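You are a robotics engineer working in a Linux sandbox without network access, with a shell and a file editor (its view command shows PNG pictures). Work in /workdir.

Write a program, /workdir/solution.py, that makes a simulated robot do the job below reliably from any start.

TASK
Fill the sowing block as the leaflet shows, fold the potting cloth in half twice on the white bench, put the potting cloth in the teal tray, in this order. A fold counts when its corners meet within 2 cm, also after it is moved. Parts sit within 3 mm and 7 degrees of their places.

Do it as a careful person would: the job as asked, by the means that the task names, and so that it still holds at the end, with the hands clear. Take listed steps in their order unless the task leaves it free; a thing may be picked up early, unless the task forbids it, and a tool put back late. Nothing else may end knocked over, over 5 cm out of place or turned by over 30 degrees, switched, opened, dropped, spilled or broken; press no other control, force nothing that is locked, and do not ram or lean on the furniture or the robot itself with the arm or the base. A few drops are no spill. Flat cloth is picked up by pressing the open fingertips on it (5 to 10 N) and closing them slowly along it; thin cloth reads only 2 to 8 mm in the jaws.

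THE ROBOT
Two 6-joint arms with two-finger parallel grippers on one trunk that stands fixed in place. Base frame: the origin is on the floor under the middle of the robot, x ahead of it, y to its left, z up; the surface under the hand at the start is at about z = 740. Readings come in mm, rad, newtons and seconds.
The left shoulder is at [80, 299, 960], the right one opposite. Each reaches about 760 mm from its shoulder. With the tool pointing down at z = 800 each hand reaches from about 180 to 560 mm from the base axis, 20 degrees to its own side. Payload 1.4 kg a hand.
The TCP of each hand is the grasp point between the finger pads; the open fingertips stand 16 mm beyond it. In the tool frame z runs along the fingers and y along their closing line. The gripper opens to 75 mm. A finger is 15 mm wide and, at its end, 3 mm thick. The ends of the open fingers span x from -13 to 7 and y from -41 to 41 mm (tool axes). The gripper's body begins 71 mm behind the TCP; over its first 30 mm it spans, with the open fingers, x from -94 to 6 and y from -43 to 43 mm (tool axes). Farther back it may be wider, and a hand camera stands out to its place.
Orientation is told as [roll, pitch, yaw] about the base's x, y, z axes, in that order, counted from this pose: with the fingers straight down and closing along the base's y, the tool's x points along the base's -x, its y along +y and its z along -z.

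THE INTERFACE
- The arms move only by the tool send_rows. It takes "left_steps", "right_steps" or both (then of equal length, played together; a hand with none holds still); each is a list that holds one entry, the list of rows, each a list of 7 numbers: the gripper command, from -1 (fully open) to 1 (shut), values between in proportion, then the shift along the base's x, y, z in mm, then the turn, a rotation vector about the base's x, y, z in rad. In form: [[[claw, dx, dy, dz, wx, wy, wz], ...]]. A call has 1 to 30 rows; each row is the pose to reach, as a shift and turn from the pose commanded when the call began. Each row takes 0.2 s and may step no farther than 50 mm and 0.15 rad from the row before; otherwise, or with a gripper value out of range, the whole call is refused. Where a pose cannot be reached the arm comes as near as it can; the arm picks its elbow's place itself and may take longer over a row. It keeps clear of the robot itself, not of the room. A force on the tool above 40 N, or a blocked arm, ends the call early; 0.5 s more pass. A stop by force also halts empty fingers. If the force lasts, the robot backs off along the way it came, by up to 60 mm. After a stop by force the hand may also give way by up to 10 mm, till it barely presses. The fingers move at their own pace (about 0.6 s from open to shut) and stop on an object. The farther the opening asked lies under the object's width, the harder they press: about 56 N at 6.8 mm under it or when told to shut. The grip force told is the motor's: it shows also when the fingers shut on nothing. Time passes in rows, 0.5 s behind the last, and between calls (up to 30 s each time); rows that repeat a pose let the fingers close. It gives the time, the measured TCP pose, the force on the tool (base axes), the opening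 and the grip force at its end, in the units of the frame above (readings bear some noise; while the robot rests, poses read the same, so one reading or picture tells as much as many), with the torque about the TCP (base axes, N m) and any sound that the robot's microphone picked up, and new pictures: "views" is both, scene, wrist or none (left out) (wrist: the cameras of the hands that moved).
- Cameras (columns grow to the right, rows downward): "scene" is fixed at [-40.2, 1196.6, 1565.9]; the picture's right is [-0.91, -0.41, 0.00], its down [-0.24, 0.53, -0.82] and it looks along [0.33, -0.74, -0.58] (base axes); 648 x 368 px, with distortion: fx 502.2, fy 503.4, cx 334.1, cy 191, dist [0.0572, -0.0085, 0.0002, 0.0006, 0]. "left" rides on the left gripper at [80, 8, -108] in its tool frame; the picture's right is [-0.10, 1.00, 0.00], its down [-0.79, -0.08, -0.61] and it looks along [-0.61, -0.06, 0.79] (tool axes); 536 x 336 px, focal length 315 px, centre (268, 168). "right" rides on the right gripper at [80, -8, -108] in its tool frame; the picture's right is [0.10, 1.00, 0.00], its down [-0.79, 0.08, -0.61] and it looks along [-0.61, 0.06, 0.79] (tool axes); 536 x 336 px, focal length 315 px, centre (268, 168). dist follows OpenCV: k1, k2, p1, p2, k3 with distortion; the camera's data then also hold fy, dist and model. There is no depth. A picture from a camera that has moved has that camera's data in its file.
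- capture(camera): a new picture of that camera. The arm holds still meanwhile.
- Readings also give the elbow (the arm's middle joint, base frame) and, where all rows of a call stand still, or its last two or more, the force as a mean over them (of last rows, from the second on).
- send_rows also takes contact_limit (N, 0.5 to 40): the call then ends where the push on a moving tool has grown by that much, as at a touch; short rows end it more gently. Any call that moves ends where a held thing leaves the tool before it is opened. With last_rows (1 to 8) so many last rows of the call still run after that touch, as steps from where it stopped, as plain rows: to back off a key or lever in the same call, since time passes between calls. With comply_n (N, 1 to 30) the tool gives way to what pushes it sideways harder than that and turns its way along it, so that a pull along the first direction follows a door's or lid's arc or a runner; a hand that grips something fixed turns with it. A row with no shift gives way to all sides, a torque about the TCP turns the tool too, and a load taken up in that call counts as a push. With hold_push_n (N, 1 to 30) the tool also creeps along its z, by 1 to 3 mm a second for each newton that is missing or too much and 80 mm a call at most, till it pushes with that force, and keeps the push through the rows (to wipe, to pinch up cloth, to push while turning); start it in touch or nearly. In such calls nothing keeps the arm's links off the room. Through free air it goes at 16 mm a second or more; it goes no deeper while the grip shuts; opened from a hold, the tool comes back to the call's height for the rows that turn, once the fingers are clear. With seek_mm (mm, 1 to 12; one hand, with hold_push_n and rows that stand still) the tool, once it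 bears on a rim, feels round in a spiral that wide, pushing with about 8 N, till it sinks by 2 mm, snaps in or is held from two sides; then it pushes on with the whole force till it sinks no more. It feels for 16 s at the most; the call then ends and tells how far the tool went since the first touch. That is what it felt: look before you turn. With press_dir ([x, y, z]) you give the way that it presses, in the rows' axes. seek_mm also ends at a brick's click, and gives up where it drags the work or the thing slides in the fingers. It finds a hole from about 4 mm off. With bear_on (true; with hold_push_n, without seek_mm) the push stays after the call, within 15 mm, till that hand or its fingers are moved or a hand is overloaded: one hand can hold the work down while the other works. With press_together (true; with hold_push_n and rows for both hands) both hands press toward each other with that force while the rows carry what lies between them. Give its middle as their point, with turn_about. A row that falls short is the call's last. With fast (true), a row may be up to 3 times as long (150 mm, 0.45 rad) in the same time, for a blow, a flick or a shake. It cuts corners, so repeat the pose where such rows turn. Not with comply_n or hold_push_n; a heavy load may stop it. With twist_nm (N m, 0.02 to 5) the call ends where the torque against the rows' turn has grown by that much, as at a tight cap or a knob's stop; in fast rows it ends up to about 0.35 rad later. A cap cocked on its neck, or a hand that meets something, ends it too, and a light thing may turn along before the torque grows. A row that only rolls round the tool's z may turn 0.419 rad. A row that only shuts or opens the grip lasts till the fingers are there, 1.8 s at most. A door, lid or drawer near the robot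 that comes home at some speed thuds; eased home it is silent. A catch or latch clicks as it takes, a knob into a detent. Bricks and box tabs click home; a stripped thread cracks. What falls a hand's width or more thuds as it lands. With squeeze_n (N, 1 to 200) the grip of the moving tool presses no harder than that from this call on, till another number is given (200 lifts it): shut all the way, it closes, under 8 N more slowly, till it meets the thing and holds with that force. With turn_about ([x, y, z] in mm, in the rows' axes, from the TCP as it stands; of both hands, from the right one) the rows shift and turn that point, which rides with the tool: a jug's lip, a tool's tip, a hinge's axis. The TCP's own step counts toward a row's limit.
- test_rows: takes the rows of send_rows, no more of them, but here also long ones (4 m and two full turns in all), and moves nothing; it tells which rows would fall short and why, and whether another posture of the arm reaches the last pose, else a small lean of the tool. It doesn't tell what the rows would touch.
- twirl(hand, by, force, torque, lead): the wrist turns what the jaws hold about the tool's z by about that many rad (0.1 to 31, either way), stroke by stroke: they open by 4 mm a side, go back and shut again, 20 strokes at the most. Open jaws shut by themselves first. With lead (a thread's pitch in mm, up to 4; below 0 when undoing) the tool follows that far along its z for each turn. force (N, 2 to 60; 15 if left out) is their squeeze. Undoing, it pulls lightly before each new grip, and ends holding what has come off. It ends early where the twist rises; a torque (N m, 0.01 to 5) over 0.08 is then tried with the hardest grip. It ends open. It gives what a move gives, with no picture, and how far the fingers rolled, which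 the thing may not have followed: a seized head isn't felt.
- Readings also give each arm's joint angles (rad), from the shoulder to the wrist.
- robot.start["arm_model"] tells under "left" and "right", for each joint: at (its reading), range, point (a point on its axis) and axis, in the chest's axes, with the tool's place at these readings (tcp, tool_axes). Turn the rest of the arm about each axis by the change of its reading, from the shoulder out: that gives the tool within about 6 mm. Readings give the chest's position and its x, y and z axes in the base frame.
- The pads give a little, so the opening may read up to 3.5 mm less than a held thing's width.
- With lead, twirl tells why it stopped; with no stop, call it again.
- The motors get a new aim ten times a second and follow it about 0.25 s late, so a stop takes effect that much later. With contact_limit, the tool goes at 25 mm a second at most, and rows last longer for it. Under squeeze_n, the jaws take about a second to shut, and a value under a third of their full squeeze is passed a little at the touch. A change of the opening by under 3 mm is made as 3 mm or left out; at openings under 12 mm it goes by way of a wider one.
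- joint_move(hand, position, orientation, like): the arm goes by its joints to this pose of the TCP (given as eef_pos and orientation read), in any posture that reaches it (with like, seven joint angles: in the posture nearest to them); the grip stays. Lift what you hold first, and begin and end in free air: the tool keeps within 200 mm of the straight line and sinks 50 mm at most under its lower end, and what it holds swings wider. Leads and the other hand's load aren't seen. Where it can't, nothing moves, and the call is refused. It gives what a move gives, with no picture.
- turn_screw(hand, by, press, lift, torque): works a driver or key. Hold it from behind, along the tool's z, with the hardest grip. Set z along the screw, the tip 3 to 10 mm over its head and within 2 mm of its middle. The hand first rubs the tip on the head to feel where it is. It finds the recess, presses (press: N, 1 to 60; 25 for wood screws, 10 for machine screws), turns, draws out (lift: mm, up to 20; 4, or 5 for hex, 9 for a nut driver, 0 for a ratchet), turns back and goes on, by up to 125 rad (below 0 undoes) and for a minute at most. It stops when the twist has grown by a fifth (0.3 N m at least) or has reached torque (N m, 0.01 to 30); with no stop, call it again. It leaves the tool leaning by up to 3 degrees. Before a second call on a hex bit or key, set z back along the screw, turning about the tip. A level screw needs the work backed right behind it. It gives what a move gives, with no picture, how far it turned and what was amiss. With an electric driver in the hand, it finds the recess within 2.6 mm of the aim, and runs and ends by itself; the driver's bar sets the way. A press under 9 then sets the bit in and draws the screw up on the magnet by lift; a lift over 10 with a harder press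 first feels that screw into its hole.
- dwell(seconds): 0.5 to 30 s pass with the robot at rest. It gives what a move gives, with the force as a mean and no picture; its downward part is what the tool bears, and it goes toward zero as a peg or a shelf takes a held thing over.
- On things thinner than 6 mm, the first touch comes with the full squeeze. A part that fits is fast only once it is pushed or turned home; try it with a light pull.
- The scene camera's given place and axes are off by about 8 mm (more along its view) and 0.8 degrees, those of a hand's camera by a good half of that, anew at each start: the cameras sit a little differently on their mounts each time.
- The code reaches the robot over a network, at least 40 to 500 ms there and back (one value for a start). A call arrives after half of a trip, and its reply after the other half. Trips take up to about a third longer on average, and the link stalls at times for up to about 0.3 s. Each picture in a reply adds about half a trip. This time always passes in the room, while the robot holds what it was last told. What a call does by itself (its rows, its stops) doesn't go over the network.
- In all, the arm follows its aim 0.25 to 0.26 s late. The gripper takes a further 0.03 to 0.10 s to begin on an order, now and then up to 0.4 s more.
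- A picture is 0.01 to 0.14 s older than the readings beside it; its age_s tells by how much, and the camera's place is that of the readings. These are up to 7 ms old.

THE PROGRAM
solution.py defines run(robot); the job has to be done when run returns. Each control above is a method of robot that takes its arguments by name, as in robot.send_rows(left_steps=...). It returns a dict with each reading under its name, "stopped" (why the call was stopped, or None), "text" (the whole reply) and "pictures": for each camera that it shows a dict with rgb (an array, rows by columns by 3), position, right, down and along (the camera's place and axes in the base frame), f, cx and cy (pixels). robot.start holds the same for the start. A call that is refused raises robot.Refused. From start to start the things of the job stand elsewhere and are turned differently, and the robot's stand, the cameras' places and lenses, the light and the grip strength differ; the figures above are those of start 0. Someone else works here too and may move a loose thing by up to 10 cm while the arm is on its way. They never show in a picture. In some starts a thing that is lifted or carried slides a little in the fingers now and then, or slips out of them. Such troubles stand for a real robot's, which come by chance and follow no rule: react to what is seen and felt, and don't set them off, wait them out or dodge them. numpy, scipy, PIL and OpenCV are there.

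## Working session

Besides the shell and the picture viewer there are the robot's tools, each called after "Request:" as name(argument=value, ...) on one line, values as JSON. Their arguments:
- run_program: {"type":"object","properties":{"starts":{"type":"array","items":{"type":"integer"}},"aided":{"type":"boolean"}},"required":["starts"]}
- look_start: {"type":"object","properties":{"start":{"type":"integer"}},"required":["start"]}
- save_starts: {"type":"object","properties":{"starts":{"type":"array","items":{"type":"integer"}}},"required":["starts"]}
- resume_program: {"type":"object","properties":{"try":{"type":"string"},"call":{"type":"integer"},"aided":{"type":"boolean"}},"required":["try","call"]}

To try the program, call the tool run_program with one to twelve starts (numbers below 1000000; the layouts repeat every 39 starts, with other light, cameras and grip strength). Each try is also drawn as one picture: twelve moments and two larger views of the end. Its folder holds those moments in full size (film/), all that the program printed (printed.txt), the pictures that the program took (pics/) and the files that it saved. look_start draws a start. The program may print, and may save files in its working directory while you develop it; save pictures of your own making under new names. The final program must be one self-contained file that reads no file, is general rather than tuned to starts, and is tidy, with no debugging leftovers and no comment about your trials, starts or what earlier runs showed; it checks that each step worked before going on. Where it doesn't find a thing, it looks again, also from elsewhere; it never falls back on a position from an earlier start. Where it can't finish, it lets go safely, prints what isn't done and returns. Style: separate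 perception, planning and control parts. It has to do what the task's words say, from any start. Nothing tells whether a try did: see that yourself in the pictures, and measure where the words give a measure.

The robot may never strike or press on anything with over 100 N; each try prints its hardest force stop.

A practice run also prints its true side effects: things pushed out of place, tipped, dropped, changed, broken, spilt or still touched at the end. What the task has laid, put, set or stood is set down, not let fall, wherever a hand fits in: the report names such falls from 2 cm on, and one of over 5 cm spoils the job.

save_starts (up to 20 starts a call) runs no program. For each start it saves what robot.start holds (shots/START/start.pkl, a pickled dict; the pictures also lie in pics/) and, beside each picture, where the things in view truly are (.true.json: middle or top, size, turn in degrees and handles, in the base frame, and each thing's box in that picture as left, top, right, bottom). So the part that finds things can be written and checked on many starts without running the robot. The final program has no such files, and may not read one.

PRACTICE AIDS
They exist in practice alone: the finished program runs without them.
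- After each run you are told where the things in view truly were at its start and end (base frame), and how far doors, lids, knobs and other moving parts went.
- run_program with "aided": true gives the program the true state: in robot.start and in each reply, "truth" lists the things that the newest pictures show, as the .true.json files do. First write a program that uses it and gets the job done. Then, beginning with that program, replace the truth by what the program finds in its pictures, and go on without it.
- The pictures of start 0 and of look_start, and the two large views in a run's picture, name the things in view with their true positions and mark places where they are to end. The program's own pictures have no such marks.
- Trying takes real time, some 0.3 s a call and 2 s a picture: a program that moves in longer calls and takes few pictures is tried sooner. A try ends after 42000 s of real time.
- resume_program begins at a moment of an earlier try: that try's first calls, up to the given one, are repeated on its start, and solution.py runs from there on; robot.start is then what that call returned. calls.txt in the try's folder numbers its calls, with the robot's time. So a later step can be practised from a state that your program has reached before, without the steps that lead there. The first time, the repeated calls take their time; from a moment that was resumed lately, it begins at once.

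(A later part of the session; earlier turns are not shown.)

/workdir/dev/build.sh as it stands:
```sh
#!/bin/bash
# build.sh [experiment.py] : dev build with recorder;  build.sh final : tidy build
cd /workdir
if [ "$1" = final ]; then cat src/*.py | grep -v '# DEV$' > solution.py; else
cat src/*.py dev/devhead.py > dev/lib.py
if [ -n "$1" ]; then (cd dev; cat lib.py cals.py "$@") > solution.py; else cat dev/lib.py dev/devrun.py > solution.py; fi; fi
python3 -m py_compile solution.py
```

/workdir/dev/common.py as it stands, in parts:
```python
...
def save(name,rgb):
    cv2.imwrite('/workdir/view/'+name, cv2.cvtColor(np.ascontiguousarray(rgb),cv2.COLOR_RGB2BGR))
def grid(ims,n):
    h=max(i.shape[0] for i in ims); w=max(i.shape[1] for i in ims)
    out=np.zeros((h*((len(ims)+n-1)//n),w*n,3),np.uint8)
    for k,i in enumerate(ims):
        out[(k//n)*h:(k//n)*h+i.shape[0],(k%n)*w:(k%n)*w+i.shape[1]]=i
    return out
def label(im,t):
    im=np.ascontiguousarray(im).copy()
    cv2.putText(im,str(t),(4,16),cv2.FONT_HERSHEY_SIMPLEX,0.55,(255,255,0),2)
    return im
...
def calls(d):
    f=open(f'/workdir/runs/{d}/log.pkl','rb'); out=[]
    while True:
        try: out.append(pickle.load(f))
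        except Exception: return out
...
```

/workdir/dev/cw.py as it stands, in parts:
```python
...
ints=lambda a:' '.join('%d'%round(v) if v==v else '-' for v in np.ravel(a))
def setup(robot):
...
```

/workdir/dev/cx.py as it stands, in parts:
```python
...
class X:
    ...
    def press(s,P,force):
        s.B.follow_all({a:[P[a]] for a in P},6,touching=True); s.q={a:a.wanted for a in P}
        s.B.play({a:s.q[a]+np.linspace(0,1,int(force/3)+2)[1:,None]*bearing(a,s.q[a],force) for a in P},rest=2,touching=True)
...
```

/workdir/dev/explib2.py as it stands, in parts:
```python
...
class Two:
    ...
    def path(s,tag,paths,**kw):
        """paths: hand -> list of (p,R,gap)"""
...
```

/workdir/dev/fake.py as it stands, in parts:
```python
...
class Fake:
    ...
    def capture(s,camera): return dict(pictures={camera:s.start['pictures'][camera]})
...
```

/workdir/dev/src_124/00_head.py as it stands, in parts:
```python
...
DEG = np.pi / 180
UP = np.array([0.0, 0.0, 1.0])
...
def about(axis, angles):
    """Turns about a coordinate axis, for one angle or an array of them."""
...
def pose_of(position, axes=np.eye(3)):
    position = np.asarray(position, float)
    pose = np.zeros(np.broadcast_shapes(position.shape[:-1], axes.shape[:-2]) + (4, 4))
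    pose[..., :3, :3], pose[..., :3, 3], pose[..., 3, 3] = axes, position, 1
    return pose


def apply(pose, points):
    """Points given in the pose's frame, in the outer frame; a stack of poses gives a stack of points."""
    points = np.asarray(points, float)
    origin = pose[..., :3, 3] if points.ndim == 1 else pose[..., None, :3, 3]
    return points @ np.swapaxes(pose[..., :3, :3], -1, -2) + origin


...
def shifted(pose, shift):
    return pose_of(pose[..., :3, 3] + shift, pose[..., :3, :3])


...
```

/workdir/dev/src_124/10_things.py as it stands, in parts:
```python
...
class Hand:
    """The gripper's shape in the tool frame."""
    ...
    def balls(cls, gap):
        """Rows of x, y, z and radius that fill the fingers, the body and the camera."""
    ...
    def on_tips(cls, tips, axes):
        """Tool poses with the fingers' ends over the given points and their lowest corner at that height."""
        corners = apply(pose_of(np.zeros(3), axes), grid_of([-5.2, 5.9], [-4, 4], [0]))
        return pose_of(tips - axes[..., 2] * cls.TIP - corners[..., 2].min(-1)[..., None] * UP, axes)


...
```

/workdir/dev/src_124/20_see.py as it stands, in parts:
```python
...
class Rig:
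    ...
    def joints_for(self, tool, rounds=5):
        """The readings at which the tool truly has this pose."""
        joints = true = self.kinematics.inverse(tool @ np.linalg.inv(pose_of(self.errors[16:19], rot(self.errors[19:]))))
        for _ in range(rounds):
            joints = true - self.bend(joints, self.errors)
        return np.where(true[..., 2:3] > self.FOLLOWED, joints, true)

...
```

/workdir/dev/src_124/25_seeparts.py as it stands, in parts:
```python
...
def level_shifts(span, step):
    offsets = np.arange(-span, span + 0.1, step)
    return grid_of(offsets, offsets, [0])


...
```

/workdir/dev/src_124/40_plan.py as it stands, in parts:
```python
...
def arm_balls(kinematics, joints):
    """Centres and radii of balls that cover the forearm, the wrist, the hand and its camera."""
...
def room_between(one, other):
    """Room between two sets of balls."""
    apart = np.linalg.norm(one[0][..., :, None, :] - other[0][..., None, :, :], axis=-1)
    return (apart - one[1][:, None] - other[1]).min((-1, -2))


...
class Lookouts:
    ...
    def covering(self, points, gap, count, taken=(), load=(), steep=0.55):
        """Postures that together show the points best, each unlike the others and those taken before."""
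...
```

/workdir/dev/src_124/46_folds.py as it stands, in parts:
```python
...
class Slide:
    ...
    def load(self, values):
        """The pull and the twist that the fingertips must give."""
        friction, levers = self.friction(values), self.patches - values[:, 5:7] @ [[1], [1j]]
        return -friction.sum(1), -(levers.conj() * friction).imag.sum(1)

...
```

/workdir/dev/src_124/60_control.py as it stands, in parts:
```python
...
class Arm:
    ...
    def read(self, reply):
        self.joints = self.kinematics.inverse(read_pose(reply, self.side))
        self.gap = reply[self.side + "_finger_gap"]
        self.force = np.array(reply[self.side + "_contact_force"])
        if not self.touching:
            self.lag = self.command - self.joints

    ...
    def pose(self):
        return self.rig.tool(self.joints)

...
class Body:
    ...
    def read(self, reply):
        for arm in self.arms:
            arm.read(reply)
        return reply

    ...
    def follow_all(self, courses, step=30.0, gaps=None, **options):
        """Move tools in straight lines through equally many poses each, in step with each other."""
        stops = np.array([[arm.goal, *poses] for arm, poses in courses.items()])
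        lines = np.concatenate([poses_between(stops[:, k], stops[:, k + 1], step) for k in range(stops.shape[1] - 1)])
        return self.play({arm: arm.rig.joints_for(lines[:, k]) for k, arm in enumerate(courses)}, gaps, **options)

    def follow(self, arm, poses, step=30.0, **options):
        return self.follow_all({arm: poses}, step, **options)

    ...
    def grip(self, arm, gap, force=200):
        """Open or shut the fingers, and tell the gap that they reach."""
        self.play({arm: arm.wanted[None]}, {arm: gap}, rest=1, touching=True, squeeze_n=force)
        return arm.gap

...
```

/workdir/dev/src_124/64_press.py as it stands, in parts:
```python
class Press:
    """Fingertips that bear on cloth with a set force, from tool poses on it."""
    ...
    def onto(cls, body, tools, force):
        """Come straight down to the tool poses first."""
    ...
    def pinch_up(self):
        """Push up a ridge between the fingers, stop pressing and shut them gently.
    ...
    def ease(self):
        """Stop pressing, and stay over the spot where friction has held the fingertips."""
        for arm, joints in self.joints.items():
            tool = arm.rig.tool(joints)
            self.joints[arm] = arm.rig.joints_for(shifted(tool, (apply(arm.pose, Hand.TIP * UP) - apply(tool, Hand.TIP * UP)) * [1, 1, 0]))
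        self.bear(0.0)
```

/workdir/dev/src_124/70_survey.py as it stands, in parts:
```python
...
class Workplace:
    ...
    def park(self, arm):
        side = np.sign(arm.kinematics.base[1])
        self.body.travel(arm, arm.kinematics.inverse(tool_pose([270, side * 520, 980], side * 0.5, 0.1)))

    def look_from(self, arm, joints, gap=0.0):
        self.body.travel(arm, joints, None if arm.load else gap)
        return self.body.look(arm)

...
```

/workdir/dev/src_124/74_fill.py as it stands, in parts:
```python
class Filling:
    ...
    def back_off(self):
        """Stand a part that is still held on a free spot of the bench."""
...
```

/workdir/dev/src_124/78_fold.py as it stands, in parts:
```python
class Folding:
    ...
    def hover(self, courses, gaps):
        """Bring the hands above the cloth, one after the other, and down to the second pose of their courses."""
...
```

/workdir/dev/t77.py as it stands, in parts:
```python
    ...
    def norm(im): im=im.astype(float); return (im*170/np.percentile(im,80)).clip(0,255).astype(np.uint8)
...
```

View /workdir/runs/124_start1005/film.png

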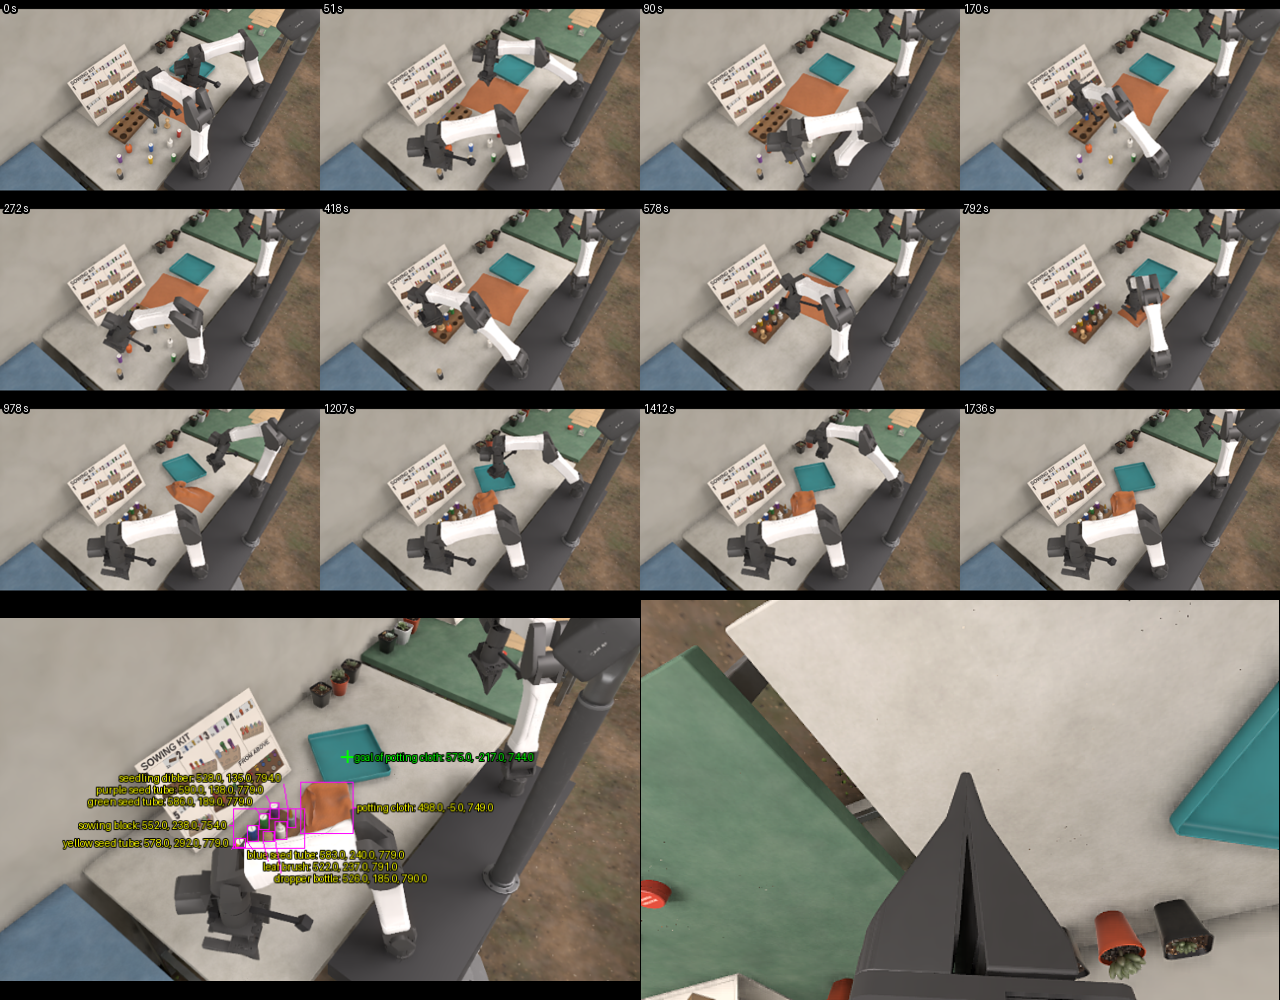

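```bash
cd /workdir/runs && for r in 088 091 094; do echo "== $r"; n=$(grep -n "^def run" ${r}_start69/solution.py | tail -1 | cut -d: -f1); tail -n +$n ${r}_start69/solution.py | cut -c1-260; cut -c1-200 ${r}_start69/log.txt | grep -v search | tail -12; done; ls 091_start69/pics | tr '\n' ' ' | cut -c1-900
```

```text
== 088
def run(robot):
    F=setup(robot); T=F.robot.T; F.workplace.places={}; L,R=F.arms
    def tell(t): F.robot.capture(camera='scene'); print(t,T['teal tray'].get('top'),T['teal tray']['yaw'],ints(np.array(T['potting cloth']['own_corners'])[:,:2]),T['potting cloth']['top_z'],L.force,R.force)
    tell('start')
    hold=Hand.on_tips(np.array([490,-320,744.]),about(2,0.)@about(1,np.pi-.1))
    pull=Hand.on_tips(np.array([400,-60,742.]),about(2,-60*DEG)@about(1,np.pi-.1))
    F.watch.unmoved=lambda *a:True
    F.hover({L:shifted(pull,np.outer([110,45],UP)),R:shifted(hold,np.outer([110,45],UP))},[75,75])
    press=Press.onto(F.body,{L:pull,R:hold},12)
    for k in range(3):
        press.slide(L,shifted(pull,np.outer(np.linspace(k,k+1,4),[-6,13,0]))); tell('pulled'); F.body.look(R)
    press.ease(); F.back_off(); tell('off')
    F.workplace.park(L); F.workplace.look_from(R,F.workplace.lookouts[R].covering(np.array([[420,-250,745.]])+level_shifts(30,15),0.0,2)[1])
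== 091
def run(robot):
    F=setup(robot); T=F.robot.T; F.workplace.places={}; L,R=F.arms; B=F.body
    def tell(t): F.robot.capture(camera='right'); F.robot.capture(camera='left'); print(t,ints(T['teal tray'].get('top')),T['teal tray']['yaw'],'|',ints(np.array(T['potting cloth']['own_corners'])[1:3,:2]),'|',ints(L.force),'|',ints(R.force),L.gap,ints(L.pose[
    hold=Hand.on_tips(np.array([470,-466,748.]),about(2,-90*DEG)@about(1,np.pi))
    pull=Hand.on_tips(np.array([452,10,742.]),about(2,-80*DEG)@about(1,np.pi-.25))
    F.watch.unmoved=lambda *a:True
    F.hover({L:shifted(pull,np.outer([110,45],UP)),R:shifted(hold,np.outer([110,45],UP))},[44,75])
    B.follow(R,[hold],10,rest=1); Press.onto(B,{L:pull},12).pinch_up(); B.grip(L,0)
    for k in range(1,7):
        B.follow(L,[shifted(pull,np.array([2,15,5])*k)],5,rest=1,touching=True); tell('pulled')
    B.follow(L,[shifted(pull,np.array([5,25,8]))],5,rest=1,touching=True); B.grip(L,30); F.back_off(); tell('off')
    F.workplace.park(L); F.workplace.look_from(R,F.workplace.lookouts[R].covering(np.array([[420,-250,745.]])+level_shifts(30,15),0.0,2)[1])
[7 764s]    settle [0.23 0.46 0.18] [0.06 0.02 0.21]
[12 775s]   pinch [2.3]
== 094
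def run(robot):
    F=setup(robot); T=F.robot.T; F.workplace.places={}; L,R=F.arms; B=F.body
    def tell(t): F.robot.capture(camera='right'); F.robot.capture(camera='left'); print(t,ints(T['teal tray']['centre']),T['teal tray']['yaw'],'|',ints(np.array(T['potting cloth']['own_corners'])[1:2]),'|',ints(L.force),'|',ints(R.force),L.gap,ints(L.pose[:3,3
    hold=Hand.on_tips(np.array([470,-478,750.]),about(2,-1*DEG)@about(1,np.pi))
    pull=Hand.on_tips(np.array([452,10,742.]),about(2,-80*DEG)@about(1,np.pi-.25))
    F.watch.unmoved=lambda *a:True
    F.hover({L:shifted(pull,np.outer([110,45],UP)),R:shifted(hold,np.outer([110,45],UP))},[44,30])
    B.follow(R,[hold],10,rest=1); B.grip(R,0); Press.onto(B,{L:pull},12).pinch_up(); B.grip(L,0)
    for k in range(2,9):
        B.follow_all({L:[shifted(pull,np.array([2,20,2])*k)],R:[shifted(hold,np.array([0,-10,0])*k)]},5,rest=1,touching=True); tell('pulled')
    B.follow_all({L:[shifted(pull,np.array([5,25,8]))],R:[hold]},5,rest=1,touching=True); B.grip(L,30); B.grip(R,30); F.back_off(); tell('off')
[8 765s]    settle [-0.53  1.43 -3.05] [ 0.3   0.24 -0.07]
[9 766s]    settle [ 0.    1.36 -2.95] [-0.26  0.42  0.04]
[10 767s]    settle [-0.09  1.16 -2.95] [-0.26  0.41  0.04]
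[11 768s]    settle [ 0.47 -0.21 -4.21] [-0.68  0.17 -0.02]
[12 770s]    settle [-0.44 -0.51 -1.2 ] [-0.23  0.26 -0.2 ]
[17 782s]   pinch [2.2]
477_right.json 477_right.png 492_right.json 492_right.png 493_left.json 493_left.png 
```

```bash
cd /workdir/runs && for r in 089 090 091 092 093 094; do echo "== $r"; cut -c1-130 ${r}_start69/printed.txt | tail -9; done; python3 - <<'E'
import sys; sys.path.insert(0,'/workdir/dev')
import cv2,glob,json,numpy as np
ims=[]
for f in sorted(glob.glob('/workdir/runs/08[6-9]_start69/pics/*right.png')+glob.glob('/workdir/runs/09[0-4]_start69/pics/*right.png')+glob.glob('/workdir/runs/124_start1005/pics/[345]*right.png')):
    j=json.load(open(f[:-3]+'json')); P=np.array([405,-254,742.])-j['position']
    z=P@j['along']
    if z<50 or np.linalg.norm(P)>330: continue
    u=j['cx']+j['f']*(P@j['right'])/z; v=j['cy']+j['f']*(P@j['down'])/z
    if not(45<u<490 and 45<v<290): continue
    im=cv2.imread(f)[int(v)-45:int(v)+45,int(u)-45:int(u)+45]; im=cv2.resize(im,None,fx=4,fy=4,interpolation=cv2.INTER_CUBIC)
    cv2.putText(im,f[14:17]+' '+f[-13:-10]+' %d'%np.linalg.norm(P),(3,15),0,.5,(0,255,255),1); ims.append(im)
print(len(ims)); ims=(ims+[ims[0]*0]*8)[:8]
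cv2.imwrite('/workdir/view/a.png',np.vstack([np.hstack(ims[:4]),np.hstack(ims[4:8])]))
E
```

```text
== 089
pulled [526.0, -365.0, 744.0] -91.0 271 48 330 -271 667 -215 609 104 748.0 [ 2.3 -2.3 10.7] [ 1.6 -0.7 13.6]
pulled [526.0, -365.0, 744.0] -91.0 271 49 330 -269 666 -215 609 103 747.0 [ 2.5 -4.7  6.9] [ 2.8 -0.3 12.5]
pulled [526.0, -365.0, 744.0] -91.0 270 50 332 -267 664 -214 609 104 747.0 [ 1.7 -6.   8. ] [ 1.4  0.8 11.1]
off [526.0, -365.0, 744.0] -91.0 270 46 331 -270 661 -213 607 105 748.0 [ 4.1 -5.2 -0.3] [0.6 1.2 0.2]
== 090
    reply = self.robot.send_rows(views="none", **steps, **options)
  File "solution.py", line 2646, in call
    r=getattr(s.robot,n)(**k); pickle.dump((n,k,r),s.f); s.f.flush(); _CLOCK[0]+=1; _CLOCK[1]=r.get('time_s',_CLOCK[1]); s.note(r)
           ~~~~~~~~~~~~^^
Refused: row 20 steps farther than a row can; nothing moved
== 091
    def tell(t): F.robot.capture(camera='right'); F.robot.capture(camera='left'); print(t,ints(T['teal tray'].get('top')),T['teal 
                                                                                          ~~~~^^^^^^^^^^^^^^^^^^^^^^^^^^^
  File "solution.py", line 2684, in <lambda>
    ints=lambda a:' '.join('%d'%round(v) if v==v else '-' for v in np.ravel(a))
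                  ~~~~~~~~^^^^^^^^^^^^^^^^^^^^^^^^^^^^^^^^^^^^^^^^^^^^^^^^^^^^^
  File "solution.py", line 2684, in <genexpr>
    ints=lambda a:' '.join('%d'%round(v) if v==v else '-' for v in np.ravel(a))
                                ~~~~~^^^
TypeError: type NoneType doesn't define __round__ method
== 092
pulled 526 -365 752 -91.0 | 331 -258 657 -199 | -1 -1 0 | 0 0 5 2.1 453 21 764
pulled 529 -364 752 -92.0 | 335 -253 652 -198 | 1 -4 -1 | 0 0 6 2.1 456 30 769
pulled 532 -362 752 -93.0 | 341 -247 649 -194 | 1 -5 0 | 1 1 6 2.1 459 39 775
pulled 536 -359 752 -95.0 | 349 -240 644 -189 | 0 -4 -1 | 2 1 6 2.1 461 49 781
pulled 539 -356 752 -96.0 | 356 -234 639 -184 | 2 -6 0 | 1 2 6 2.1 462 59 786
pulled 541 -353 752 -98.0 | 361 -228 636 -181 | 2 -6 -1 | 2 4 7 2.1 466 67 792
off 535 -365 752 -96.0 | 350 -248 660 -189 | 0 1 -1 | 0 0 -1 30.1 458 41 861
== 093
14.237524513254094 [-0.94  0.94  1.18  0.37  0.02 -0.  ]
grip 535 -367 753 -91.0 | 342 -273 741 667 -215 741 749.0 | 0 0 0 | -1 1 1 2.6 415 -305 764
[0, 0, 12] 530 -365 757 -91.0 | 344 -272 741 667 -215 741 758.0 | 1 -1 0 | 0 0 -2 2.6 410 -305 774
[0, 0, 28] 528 -365 770 -91.0 | 345 -273 741 666 -217 741 771.0 | 2 0 0 | 0 1 -2 2.6 409 -305 788
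[0, -28, 28] 529 -391 772 -91.0 | 347 -300 741 665 -233 741 772.0 | 0 0 0 | 1 0 -3 2.6 409 -332 790
[0, -28, 0] 536 -392 754 -91.0 | 345 -302 741 665 -234 741 754.0 | 1 1 0 | -1 0 0 2.6 416 -332 766
off 536 -392 752 -91.0 | 345 -302 741 665 -234 741 753.0 | 1 1 0 | 0 -1 -1 29.6 418 -333 865
== 094
pulled 531 -374 756 -92.0 | 343 -268 741 | 0 -4 -1 | 0 3 1 2.2 457 36 766
pulled 534 -375 759 -93.0 | 350 -267 741 | 0 -7 0 | -2 6 1 2.2 460 45 771
pulled 538 -375 762 -94.0 | 360 -266 741 | 1 -7 0 | -2 8 0 2.2 464 52 775
pulled 540 -374 765 -94.0 | 369 -265 741 | 0 -10 0 | 0 10 0 2.2 466 60 780
pulled 544 -373 769 -95.0 | 380 -262 741 | 0 -12 0 | -1 11 1 2.2 469 67 786
pulled 546 -372 772 -96.0 | 393 -258 741 | 0 -16 -1 | -6 18 2 2.2 472 74 790
pulled 549 -371 773 -97.0 | 402 -254 741 | 0 -18 0 | 7 12 -1 2.2 476 82 795
off 525 -363 752 -92.0 | 340 -241 741 | -1 1 0 | -6 2 -1 30.2 456 39 864
16
```

View /workdir/view/a.png

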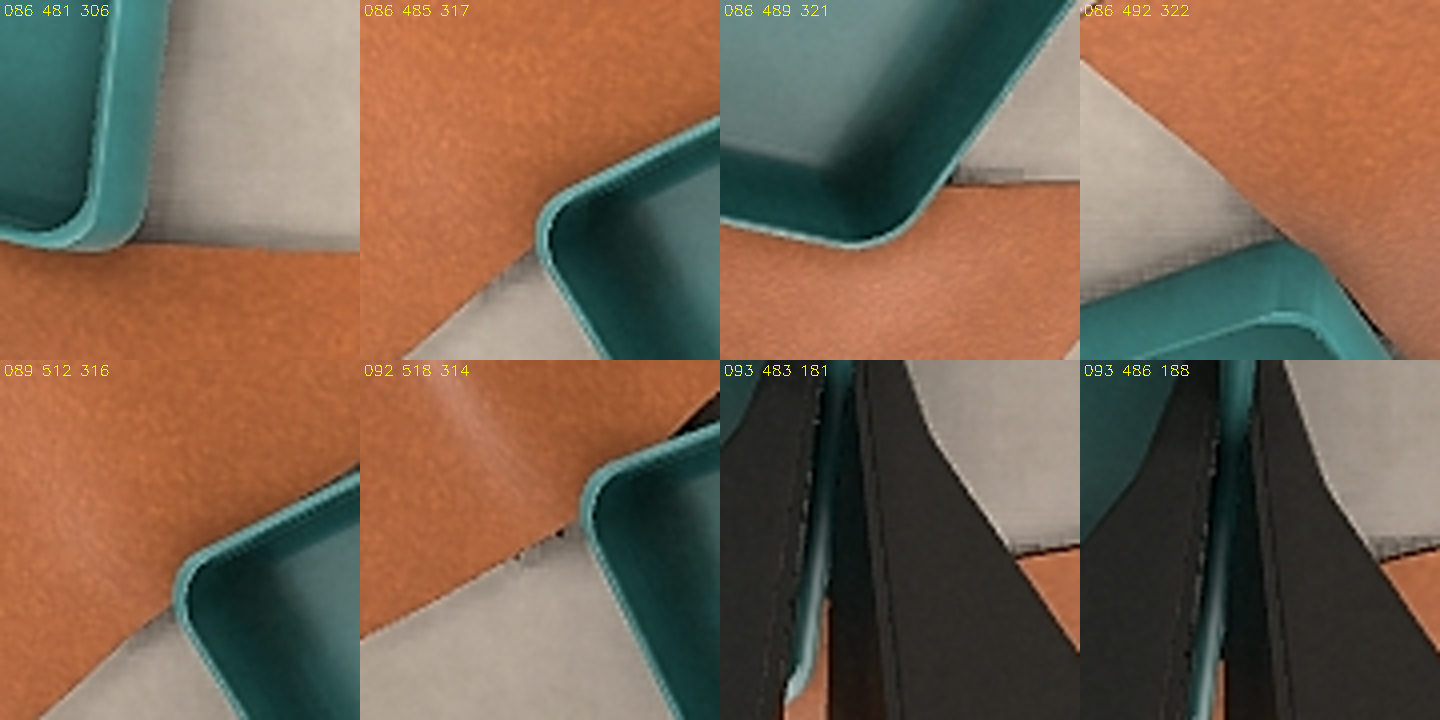

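```bash
cd /workdir/dev && n=$(grep -n "^def run" ../runs/093_start69/solution.py | tail -1 | cut -d: -f1); tail -n +$n ../runs/093_start69/solution.py | cut -c1-330; sed -n '474,479p' ../runs/093_start69/calls.txt; cat mkres.py; sed -n 110,174p ../src/60_control.py; grep -n "class Hand" -A44 ../src/*.py | cut -d- -f3- | cut -c1-170
```

```text
def run(robot):
    F=setup(robot); T=F.robot.T; F.workplace.places={}; L,R=F.arms; B=F.body
    def tell(t): F.robot.capture(camera='right'); F.robot.capture(camera='left'); print(t,ints(T['teal tray']['centre']),T['teal tray']['yaw'],'|',ints(np.array(T['potting cloth']['own_corners'])[1:3]),T['potting cloth']['top_z'],'|',ints(L.force),'|',ints(R.force),R.gap,ints(R.pose[:3,3]))
    hold=Hand.on_tips(np.array([417,-305,750.]),about(2,89*DEG)@about(1,np.pi))
    pull=Hand.on_tips(np.array([400,-150,742.]),about(2,-55*DEG)@about(1,np.pi-.6))
    F.watch.unmoved=lambda *a:True
    print(room_between(*(arm_balls(a.kinematics,a.rig.joints_for(t)) for a,t in((L,pull),(R,hold)))),L.rig.joints_for(pull))
    F.hover({R:shifted(hold,np.outer([110,45],UP))},[30])
    B.follow(R,[hold],10,rest=1); B.grip(R,0); tell('grip')
    for d in ([0,0,12],[0,0,28],[0,-28,28],[0,-28,0]):
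        B.follow(R,[shifted(hold,np.array(d))],5,rest=1,touching=True); tell(d)
    B.grip(R,30); F.back_off(); tell('off')
    F.workplace.park(L); F.workplace.look_from(R,F.workplace.lookouts[R].covering(np.array([[420,-250,745.]])+level_shifts(30,15),0.0,2)[1])
"""mkres.py 084_69: dev/resdata.py with resume(robot) -> recorder, workplace"""
import sys,pickle,os,numpy as np
run,n=sys.argv[1].split('_'); d=f'/workdir/runs/{run}_start{n}'; c=pickle.load(open(d+'/cal.pkl','rb'))
st=c.get('start') or pickle.load(open(f'/workdir/shots/{n}/start.pkl','rb'))
def plain(x):
    if isinstance(x,dict): return {k:plain(v) for k,v in x.items() if k not in('rgb','text','truth')}
    if isinstance(x,(list,tuple)): return [plain(v) for v in x]
    return x.tolist() if hasattr(x,'tolist') else x
open('/workdir/dev/resdata.py','w').write('START='+repr(plain(st))+'\nCAL='+repr(plain({k:c[k] for k in('block','rigs')}))+'''
def begin(robot):
    robot=Recorder(robot); st=dict(START); r=robot.dwell(seconds=.5); st.update({k:v for k,v in r.items() if k!='pictures'})
    for p in st['pictures'].values(): p['rgb']=np.full((336,536,3),128,np.uint8)
    robot.start=START; W=Workplace(robot); W.block=np.array(CAL['block']); W.number=None
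    for a in W.body.arms:
        a.rig.errors,a.rig.mount=map(np.array,CAL['rigs'][a.side]); a.read(r); a.take_stock(); a.opening=a.gap
    return robot,W
''')
            steps = {arm.side + "_steps": [arm.rows(*part[arm])] for arm in part}
            reply = self.robot.send_rows(views="none", **steps, **options)
            for arm, (commands, widths) in part.items():
                arm.command, arm.opening, arm.touching = commands[-1], widths[-1], touching
            self.read(reply)
            if reply["stopped"] or "out of reach" in reply["text"]:
                for arm in part:
                    arm.take_stock()
                return False
        return True

    def allows(self, arm, poses):
        """Whether the robot finds these tool poses within its reach and clear of itself."""
        rows = arm.rows(arm.rig.joints_for(poses), [arm.opening] * len(poses))
        return "short" not in self.robot.test_rows(**{arm.side + "_steps": [rows]})["text"]

    def follow_all(self, courses, step=30.0, gaps=None, **options):
        """Move tools in straight lines through equally many poses each, in step with each other."""
        stops = np.array([[arm.goal, *poses] for arm, poses in courses.items()])
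        lines = np.concatenate([poses_between(stops[:, k], stops[:, k + 1], step) for k in range(stops.shape[1] - 1)])
        return self.play({arm: arm.rig.joints_for(lines[:, k]) for k, arm in enumerate(courses)}, gaps, **options)

    def follow(self, arm, poses, step=30.0, **options):
        return self.follow_all({arm: poses}, step, **options)

    def travel(self, arm, joints, gap=None):
        """Go from one raised posture to another."""
        if np.abs(joints - arm.wanted).max() < 0.02 and gap in (None, arm.opening):
            return True
        way = high_way(arm.kinematics, arm.wanted, joints, arm.load, self.other(arm).balls)
        return self.play({arm: way}, None if gap is None else {arm: gap}, rest=1)

    def settle(self, arm, pose, point, across=0.6, upright=2.0, tries=6):
        """Correct the arm till a point that rides with the tool is where the pose puts it; tells whether it is.

        Small level misses are left to the wrist, whose friction throws the tool off least.
        """
        for _ in range(tries):
            miss = apply(arm.pose, point) - apply(pose, point)
            say('   settle',miss,twist_between(pose,arm.pose)[3:]/DEG)  # DEV
            if np.hypot(*miss[:2]) < across and abs(miss[2]) < upright:
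                return True
            steps = np.eye(6)[3:5] * 0.001
            slopes = (apply(arm.rig.tool(arm.joints + steps), point) - apply(arm.pose, point)).T
            turns = np.linalg.solve(slopes[:2], -0.85 * miss[:2])
            if abs(miss[2] + slopes[2] @ turns) < upright and np.abs(turns).max() < 25:
                self.play({arm: (arm.wanted + turns @ steps)[None]}, rest=1)
            else:
                self.follow(arm, [nudged(arm.pose, 0.8 * twist_between(arm.pose, pose))], 3.0, rest=1)
        return False

    def grip(self, arm, gap, force=200):
        """Open or shut the fingers, and tell the gap that they reach."""
        self.play({arm: arm.wanted[None]}, {arm: gap}, rest=1, touching=True, squeeze_n=force)
        return arm.gap

    def look(self, arm):
        """A picture taken at rest."""
        for _ in range(3):
            before = arm.pose
            self.read(self.robot.dwell(seconds=0.5))
            if np.abs(twist_between(before, arm.pose) * [1, 1, 1, 150, 150, 150]).max() < 1.0:
                break
        other = [centre + radius * grid_of(*[[-1, 1]] * 3) for centre, radius in zip(*self.other(arm).balls)]
        return View(self.robot.capture(camera=arm.side)["pictures"][arm.side], arm.rig, arm.joints, arm.gap, arm.load, other)
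../src/10_things.py:29:class Hand:
    """The gripper's shape in the tool frame."""

    OPEN = 75.0
    TIP = 16.0
    FINGER_OUTLINE = np.array([[6.4, 23, -50], [6, 7.2, -11.3], [5.9, 2.4, 16], [5, 0, 16], [-5.2, 0, 16],
                               [-17.2, 0, 2.9], [-40.7, 0, -33]])

    @classmethod
    def outline(cls, gap):
        corners = [(cls.FINGER_OUTLINE + [0, gap / 2, 0]) * [1, side, 1] for side in (1, -1)]
        return joined(line_points(a, b, 2.5) for finger in corners for a, b in zip(finger, finger[1:]))

    @classmethod
    def hulls(cls, gap):
        """Convex pieces that together cover what the hand's own camera sees of it."""
        tip = [[6, 0, 16], [6, 2.4, 16], [-5.2, 0, 16], [-17.2, 0, 2.9], [6, 7.2, -11.3], [6, 0, -11.3], [-27, 0, -12]]
        root = [[6, 7.2, -11.3], [6, 0, -11.3], [-27, 0, -12], [6.4, 23, -50], [6.4, 24, -70], [6, 0, -70], [-65, 0, -70]]
        plate = grid_of([8, -30], [-70, 70], [-63, -75])
        return [(np.array(piece) + [0, gap / 2, 0]) * [1, side, 1] for piece in (tip, root) for side in (1, -1)] + [plate]

    @classmethod
    def balls(cls, gap):
        """Rows of x, y, z and radius that fill the fingers, the body and the camera."""
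        rows = []
        for z in (14.5, 9, 2, -6, -15, -25, -36, -48, -58):
            back = np.interp(z, [-47, -33, -14, 4, 16], [-88, -58, -38, -19, -7])
            radius = np.interp(z, [-50, -11, 16], [23, 7.2, 2.6]) / 2
            for x in np.linspace(back + radius, 6 - radius, int((6 - back) / (4 + radius)) + 1):
                rows += [[x, side * (gap / 2 + radius), z, radius] for side in (1, -1)]
        rows += [[x, y, -77, 15] for x in (-82, -57, -32, -7) for y in (-42, -14, 14, 42)]
        rows += [[x, 0, -122, 9] for x in (0, 18, 36, 54, 72)]
        return np.array(rows + [[90, 0, -122, 24], [-44, 0, -115, 36], [-44, 0, -185, 70]])

    @classmethod
    def on_tips(cls, tips, axes):
        """Tool poses with the fingers' ends over the given points and their lowest corner at that height."""
        corners = apply(pose_of(np.zeros(3), axes), grid_of([-5.2, 5.9], [-4, 4], [0]))
        return pose_of(tips - axes[..., 2] * cls.TIP - corners[..., 2].min(-1)[..., None] * UP, axes)


class Block:
    """The sowing block. Its frame lies in the middle of its top, with y toward the colour marks."""

    HALF = np.array([128.0, 58.0])
```

```bash
cd /workdir/dev && head -3 ../runs/093_start69/calls.txt; python3 mkres.py 084_69; cat > z1.py <<'E'
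def run(robot):
    F=setup(robot); T=F.robot.T; F.workplace.places={}; L,R=F.arms; B=F.body
    def tell(t): F.robot.capture(camera='right'); F.robot.capture(camera='left'); print(t,ints(T['teal tray']['centre']),T['teal tray']['yaw'],'|',ints(np.array(T['potting cloth']['own_corners'])[0:3]),T['potting cloth']['top_z'],'|',ints(L.force),'|',ints(R.force),R.gap,ints(R.pose[:3,3]),'|',ints(L.pose[:3,3]))
    hold=Hand.on_tips(np.array([424,-256,750.]),about(2,-1*DEG)@about(1,np.pi))
    pin=Hand.on_tips(np.array([405,-120,741.]),about(2,-55*DEG)@about(1,np.pi-.7))
    F.watch.unmoved=lambda *a:True
    b=Hand.balls(20)[:-1]
    room=lambda l,r:(round(room_between(*(arm_balls(a.kinematics,a.rig.joints_for(t)) for a,t in((L,l),(R,r))))),round(room_between(*((apply(t,b[:,:3]),b[:,3]) for t in(l,r)))))
    def tilted(a,dy): return shifted(pose_of([0,-476,740],about(0,a*DEG))@pose_of([0,476,-740])@hold,np.array([0,dy,0.]))
    way=[tilted(8,8),tilted(17,30),tilted(25,66)]
    print([room(pin,r) for r in [hold]+way],L.rig.joints_for(pin),R.rig.joints_for(way[-1]))
    if min(room(pin,r)[1] for r in [hold]+way)<8: return
    F.hover({L:shifted(pin,np.outer([110,45],UP)),R:shifted(hold,np.outer([110,45],UP))},[20,24])
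    B.follow(R,[hold],10,rest=1); B.grip(R,0); press=Press.onto(B,{L:pin},25); tell('grip')
    B.follow(R,way,10,rest=1,touching=True); tell('up')
    for k in range(1,8):
        B.follow(R,[shifted(way[-1],np.array([0,-8,9])*k)],5,rest=1,touching=True); tell(k)
    B.follow(R,[tilted(25,0),tilted(12,-15),tilted(0,-25)],10,rest=1,touching=True)
    press.ease(); B.grip(R,24); F.back_off(); tell('off')
    F.workplace.park(L); F.workplace.look_from(R,F.workplace.lookouts[R].covering(np.array([[420,-250,745.]])+level_shifts(30,15),0.0,2)[1])
E
./build.sh resdata.py cw.py z1.py && echo ok; grep -n "SHOT start" ../runs/084_start69/log.txt | head -2
```

```text
1 4.5 s send_rows
2 6.5 s send_rows
3 7.8 s dwell
ok
216:[427 744s] SHOT start 427 271,48,2 330,-271,1 667,-215,1 609,104,1 top 8 g 0.0 0.0
```

Request:
resume_program(try="084_start69", call=427, aided=true)

```text
start 69: the program ran to its end; ended at 819 s after 48 calls; force stops 1, the hardest at 41 N; side effects: none; picture: runs/125_start69/film.png
truly, at the start (base frame, mm): sowing block middle [552.0, 238.0, 754.0], turned -86.0 degrees; red seed tube middle [283.0, 139.0, 769.0], turned -175.0 degrees; yellow seed tube middle [307.0, 356.0, 769.0], turned -33.0 degrees; blue seed tube middle [349.0, 302.0, 769.0], turned -23.0 degrees; green seed tube middle [221.0, 277.0, 769.0], turned -140.0 degrees; purple seed tube middle [436.0, 447.0, 769.0], turned 103.0 degrees; soil tamper middle [375.0, 125.0, 775.0], turned -121.0 degrees; dust blower middle [440.0, 375.0, 782.0], turned -112.0 degrees; leaf brush middle [372.0, 508.0, 781.0], turned -68.0 degrees; dropper bottle middle [287.0, 218.0, 780.0], turned -93.0 degrees; seedling dibber middle [404.0, 199.0, 784.0], turned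 92.0 degrees; potting cloth middle [474.0, -86.0, 741.0], its own corners [[271.0, 48.0, 742.0], [330.0, -271.0, 741.0], [667.0, -215.0, 741.0], [609.0, 104.0, 741.0]], 100% lying open; white bench top [548.0, -50.0, 740.0], turned -90.0 degrees; teal tray top [526.0, -365.0, 744.0], turned -91.0 degrees
truly, at the end (base frame, mm): sowing block middle [552.0, 238.0, 754.0], turned -86.0 degrees; red seed tube middle [576.0, 342.0, 779.0], turned -64.0 degrees; yellow seed tube middle [579.0, 291.0, 779.0], turned -26.0 degrees; blue seed tube middle [582.0, 240.0, 779.0], turned -30.0 degrees; green seed tube middle [585.0, 188.0, 779.0], turned -73.0 degrees; purple seed tube middle [589.0, 137.0, 779.0], turned 64.0 degrees; leaf brush middle [523.0, 237.0, 791.0], turned 180.0 degrees; dropper bottle middle [526.0, 185.0, 790.0], turned -157.0 degrees; seedling dibber middle [528.0, 134.0, 794.0], turned 89.0 degrees; potting cloth middle [452.0, -164.0, 743.0], its own corners [[256.0, -60.0, 742.0], [391.0, -325.0, 765.0], [601.0, -312.0, 741.0], [586.0, 12.0, 741.0]], 83% lying open; white bench top [548.0, -50.0, 740.0], turned -90.0 degrees; teal tray top [525.0, -395.0, 746.0], turned -91.0 degrees; teal tray middle [525.0, -396.0, 754.0], turned -91.0 degrees; potted blunt-leaved haworthia middle [828.0, -390.0, 778.0], turned -95.0 degrees; potted olive haworthia middle [813.0, -485.0, 787.0], turned -88.0 degrees; potted sparse haworthia middle [828.0, -580.0, 782.0], turned -81.0 degrees
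[(51, 50), (53, 65), (61, 74), (67, 50)] [-0.89  0.83  1.45  0.11  0.05  0.03] [ 0.03  0.59  1.38  1.13 -0.43  0.03]
grip 525 -368 753 -91.0 | 271 45 742 330 -273 741 667 -217 741 748.0 | 0 -1 25 | 1 -1 0 2.6 423 -257 765 | 392 -107 746
up 529 -322 795 -91.0 | 269 42 742 414 -218 772 648 -230 741 836.0 | -1 -2 25 | 0 1 -1 2.6 426 -224 850 | 392 -108 746
1 528 -323 798 -91.0 | 269 37 742 414 -227 776 647 -230 747 839.0 | 2 -1 24 | -2 2 -4 2.6 425 -227 856 | 392 -108 747
2 527 -323 800 -91.0 | 268 32 742 414 -226 783 635 -239 741 842.0 | 0 -1 24 | -3 6 -8 2.6 423 -230 860 | 392 -109 747
3 525 -324 804 -90.0 | 265 27 742 417 -242 790 636 -241 746 852.0 | 1 -2 21 | -3 7 -9 2.6 421 -234 867 | 393 -114 749
4 524 -328 805 -91.0 | 260 9 742 415 -250 795 630 -252 741 856.0 | -1 2 2 | 1 1 -1 2.6 421 -236 870 | 399 -125 759
5 522 -355 836 -92.0 | 254 -37 742 423 -279 829 616 -283 744 884.0 | -1 1 2 | -1 1 -4 2.6 420 -261 899 | 399 -125 759
6 520 -362 841 -92.0 | 255 -52 742 422 -288 837 608 -297 743 891.0 | -1 1 1 | 0 0 -3 2.6 419 -267 905 | 398 -125 759
7 522 -368 851 -92.0 | 257 -63 742 423 -297 849 601 -311 746 900.0 | -1 0 2 | 0 2 -5 2.6 420 -274 915 | 399 -127 760
off 525 -396 754 -91.0 | 256 -60 742 391 -325 765 601 -312 741 769.0 | 3 -2 -1 | 1 1 -1 23.6 422 -285 867 | 481 -235 864
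```

```bash
cd /workdir/dev && python3 - <<'E'
s=open('z1.py').read()
s=s.replace("[20,24])","[46,24])").replace("press=Press.onto(B,{L:pin},25)","Press.onto(B,{L:pin},12).pinch_up(); B.grip(L,0)").replace("press.ease();","B.follow(L,[shifted(pin,8*UP)],10,touching=True); B.grip(L,30);")
s=s.replace("B.follow(R,[shifted(way[-1],np.array([0,-8,9])*k)],5","B.follow_all({R:[shifted(way[-1],np.array([0,-10,10])*k)],L:[shifted(pin,np.array([0,7,-5])*k)]},5").replace("[405,-120,741.]),about(2,-55*DEG)","[405,-125,741.]),about(2,-75*DEG)")
open('z1.py','w').write(s)
E
./build.sh resdata.py cw.py z1.py && echo ok
```

```text
ok
```

Request:
resume_program(try="084_start69", call=427, aided=true)

```text
start 69: the program ran to its end; ended at 828 s after 52 calls; force stops 0; side effects: none; picture: runs/126_start69/film.png
truly, at the start (base frame, mm): sowing block middle [552.0, 238.0, 754.0], turned -86.0 degrees; red seed tube middle [283.0, 139.0, 769.0], turned -175.0 degrees; yellow seed tube middle [307.0, 356.0, 769.0], turned -33.0 degrees; blue seed tube middle [349.0, 302.0, 769.0], turned -23.0 degrees; green seed tube middle [221.0, 277.0, 769.0], turned -140.0 degrees; purple seed tube middle [436.0, 447.0, 769.0], turned 103.0 degrees; soil tamper middle [375.0, 125.0, 775.0], turned -121.0 degrees; dust blower middle [440.0, 375.0, 782.0], turned -112.0 degrees; leaf brush middle [372.0, 508.0, 781.0], turned -68.0 degrees; dropper bottle middle [287.0, 218.0, 780.0], turned -93.0 degrees; seedling dibber middle [404.0, 199.0, 784.0], turned 92.0 degrees; potting cloth middle [474.0, -86.0, 741.0], its own corners [[271.0, 48.0, 742.0], [330.0, -271.0, 741.0], [667.0, -215.0, 741.0], [609.0, 104.0, 741.0]], 100% lying open; white bench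 top [548.0, -50.0, 740.0], turned -90.0 degrees; teal tray top [526.0, -365.0, 744.0], turned -91.0 degrees
truly, at the end (base frame, mm): sowing block middle [552.0, 238.0, 754.0], turned -86.0 degrees; red seed tube middle [576.0, 342.0, 779.0], turned -64.0 degrees; yellow seed tube middle [579.0, 291.0, 779.0], turned -26.0 degrees; blue seed tube middle [582.0, 240.0, 779.0], turned -30.0 degrees; green seed tube middle [585.0, 188.0, 779.0], turned -73.0 degrees; purple seed tube middle [589.0, 137.0, 779.0], turned 64.0 degrees; dust blower middle [519.0, 286.0, 792.0], turned -124.0 degrees; leaf brush middle [523.0, 237.0, 791.0], turned 180.0 degrees; dropper bottle middle [526.0, 185.0, 790.0], turned -157.0 degrees; potting cloth middle [459.0, -114.0, 744.0], its own corners [[265.0, -18.0, 742.0], [377.0, -241.0, 741.0], [613.0, -269.0, 741.0], [599.0, 54.0, 741.0]], 83% lying open; white bench top [548.0, -50.0, 740.0], turned -90.0 degrees; teal tray top [524.0, -394.0, 744.0], turned -91.0 degrees; teal tray middle [524.0, -394.0, 752.0], turned -91.0 degrees; potted blunt-leaved haworthia middle [828.0, -390.0, 778.0], turned -95.0 degrees; potted olive haworthia middle [813.0, -485.0, 787.0], turned -88.0 degrees; potted sparse haworthia middle [828.0, -580.0, 782.0], turned -81.0 degrees
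[(47, 52), (51, 67), (61, 76), (64, 53)] [-0.84  0.87  1.36  0.21  0.31  0.35] [ 0.03  0.59  1.38  1.13 -0.43  0.03]
grip 526 -367 752 -91.0 | 270 16 742 329 -257 741 656 -220 741 766.0 | 0 0 1 | -2 0 1 2.6 424 -257 765 | 404 -121 762
up 527 -324 795 -91.0 | 272 13 742 367 -254 808 640 -231 741 841.0 | 0 0 1 | -5 2 -1 2.6 425 -226 849 | 406 -124 764
1 526 -326 799 -91.0 | 275 7 742 361 -256 817 634 -234 741 847.0 | 0 -3 2 | -1 2 -5 2.6 424 -231 857 | 409 -128 768
2 523 -333 802 -92.0 | 276 0 742 351 -253 821 627 -236 741 852.0 | 0 -4 3 | 1 3 -7 2.6 422 -238 864 | 412 -130 775
3 521 -340 810 -92.0 | 274 -6 742 390 -263 803 621 -240 741 860.0 | 0 -4 4 | 1 3 -7 2.6 421 -246 874 | 414 -129 776
4 523 -345 817 -92.0 | 277 -16 742 391 -269 812 613 -245 741 868.0 | 0 -5 4 | 0 5 -6 2.6 422 -253 882 | 418 -133 782
5 525 -349 826 -91.0 | 280 -28 742 390 -277 822 602 -257 741 874.0 | 0 -6 5 | 0 6 -8 2.6 423 -259 892 | 421 -137 788
6 527 -354 832 -91.0 | 281 -40 742 386 -280 835 598 -267 741 883.0 | -1 -8 6 | -1 7 -9 2.6 425 -265 898 | 423 -139 794
7 520 -387 855 -92.0 | 270 -31 742 375 -233 741 611 -269 741 767.0 | -1 -2 6 | 0 1 -3 2.6 421 -292 918 | 419 -98 758
off 524 -394 752 -91.0 | 265 -18 742 377 -241 741 613 -269 741 771.0 | 0 0 -1 | 1 0 0 23.6 424 -282 863 | 404 -115 865
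```

View /workdir/runs/126_start69/film.png

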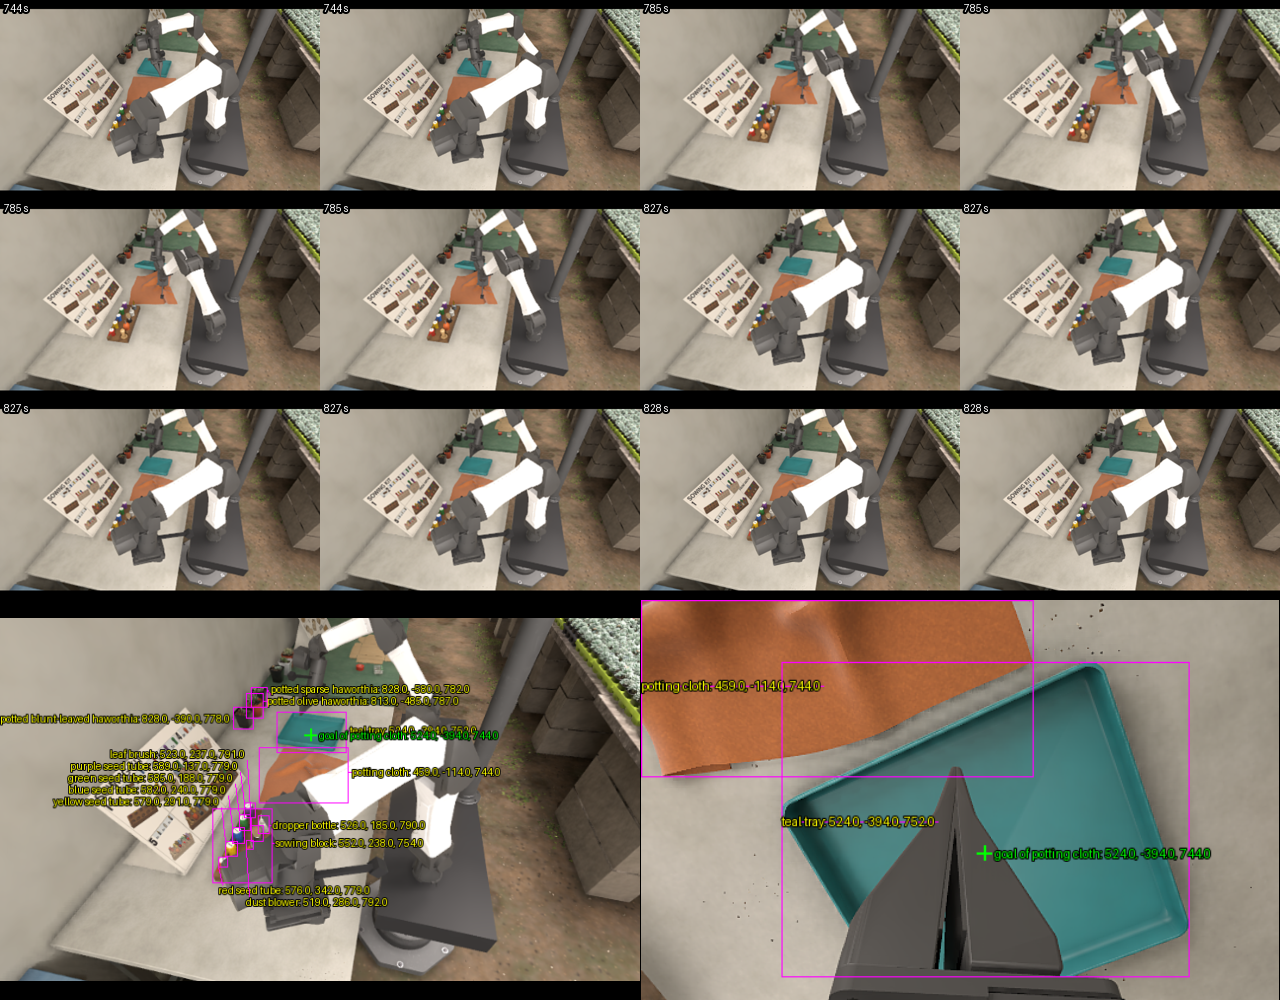

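```bash
cd /workdir/dev && python3 - <<'E'
from common import *
L=calls('126_start69'); ims=[]
for i,(n,k,r) in enumerate(L):
    if n=='capture' and k['camera']=='left': ims.append(label(np.ascontiguousarray(r['pictures']['left']['rgb']),str(i)))
last=[r['pictures']['right']['rgb'] for n,k,r in L if n=='capture' and k['camera']=='right'][-1]
save('b.png',grid([ims[k] for k in(1,3,6,7,8)]+[np.ascontiguousarray(last)],3))
E
```

```text
(no output)
```

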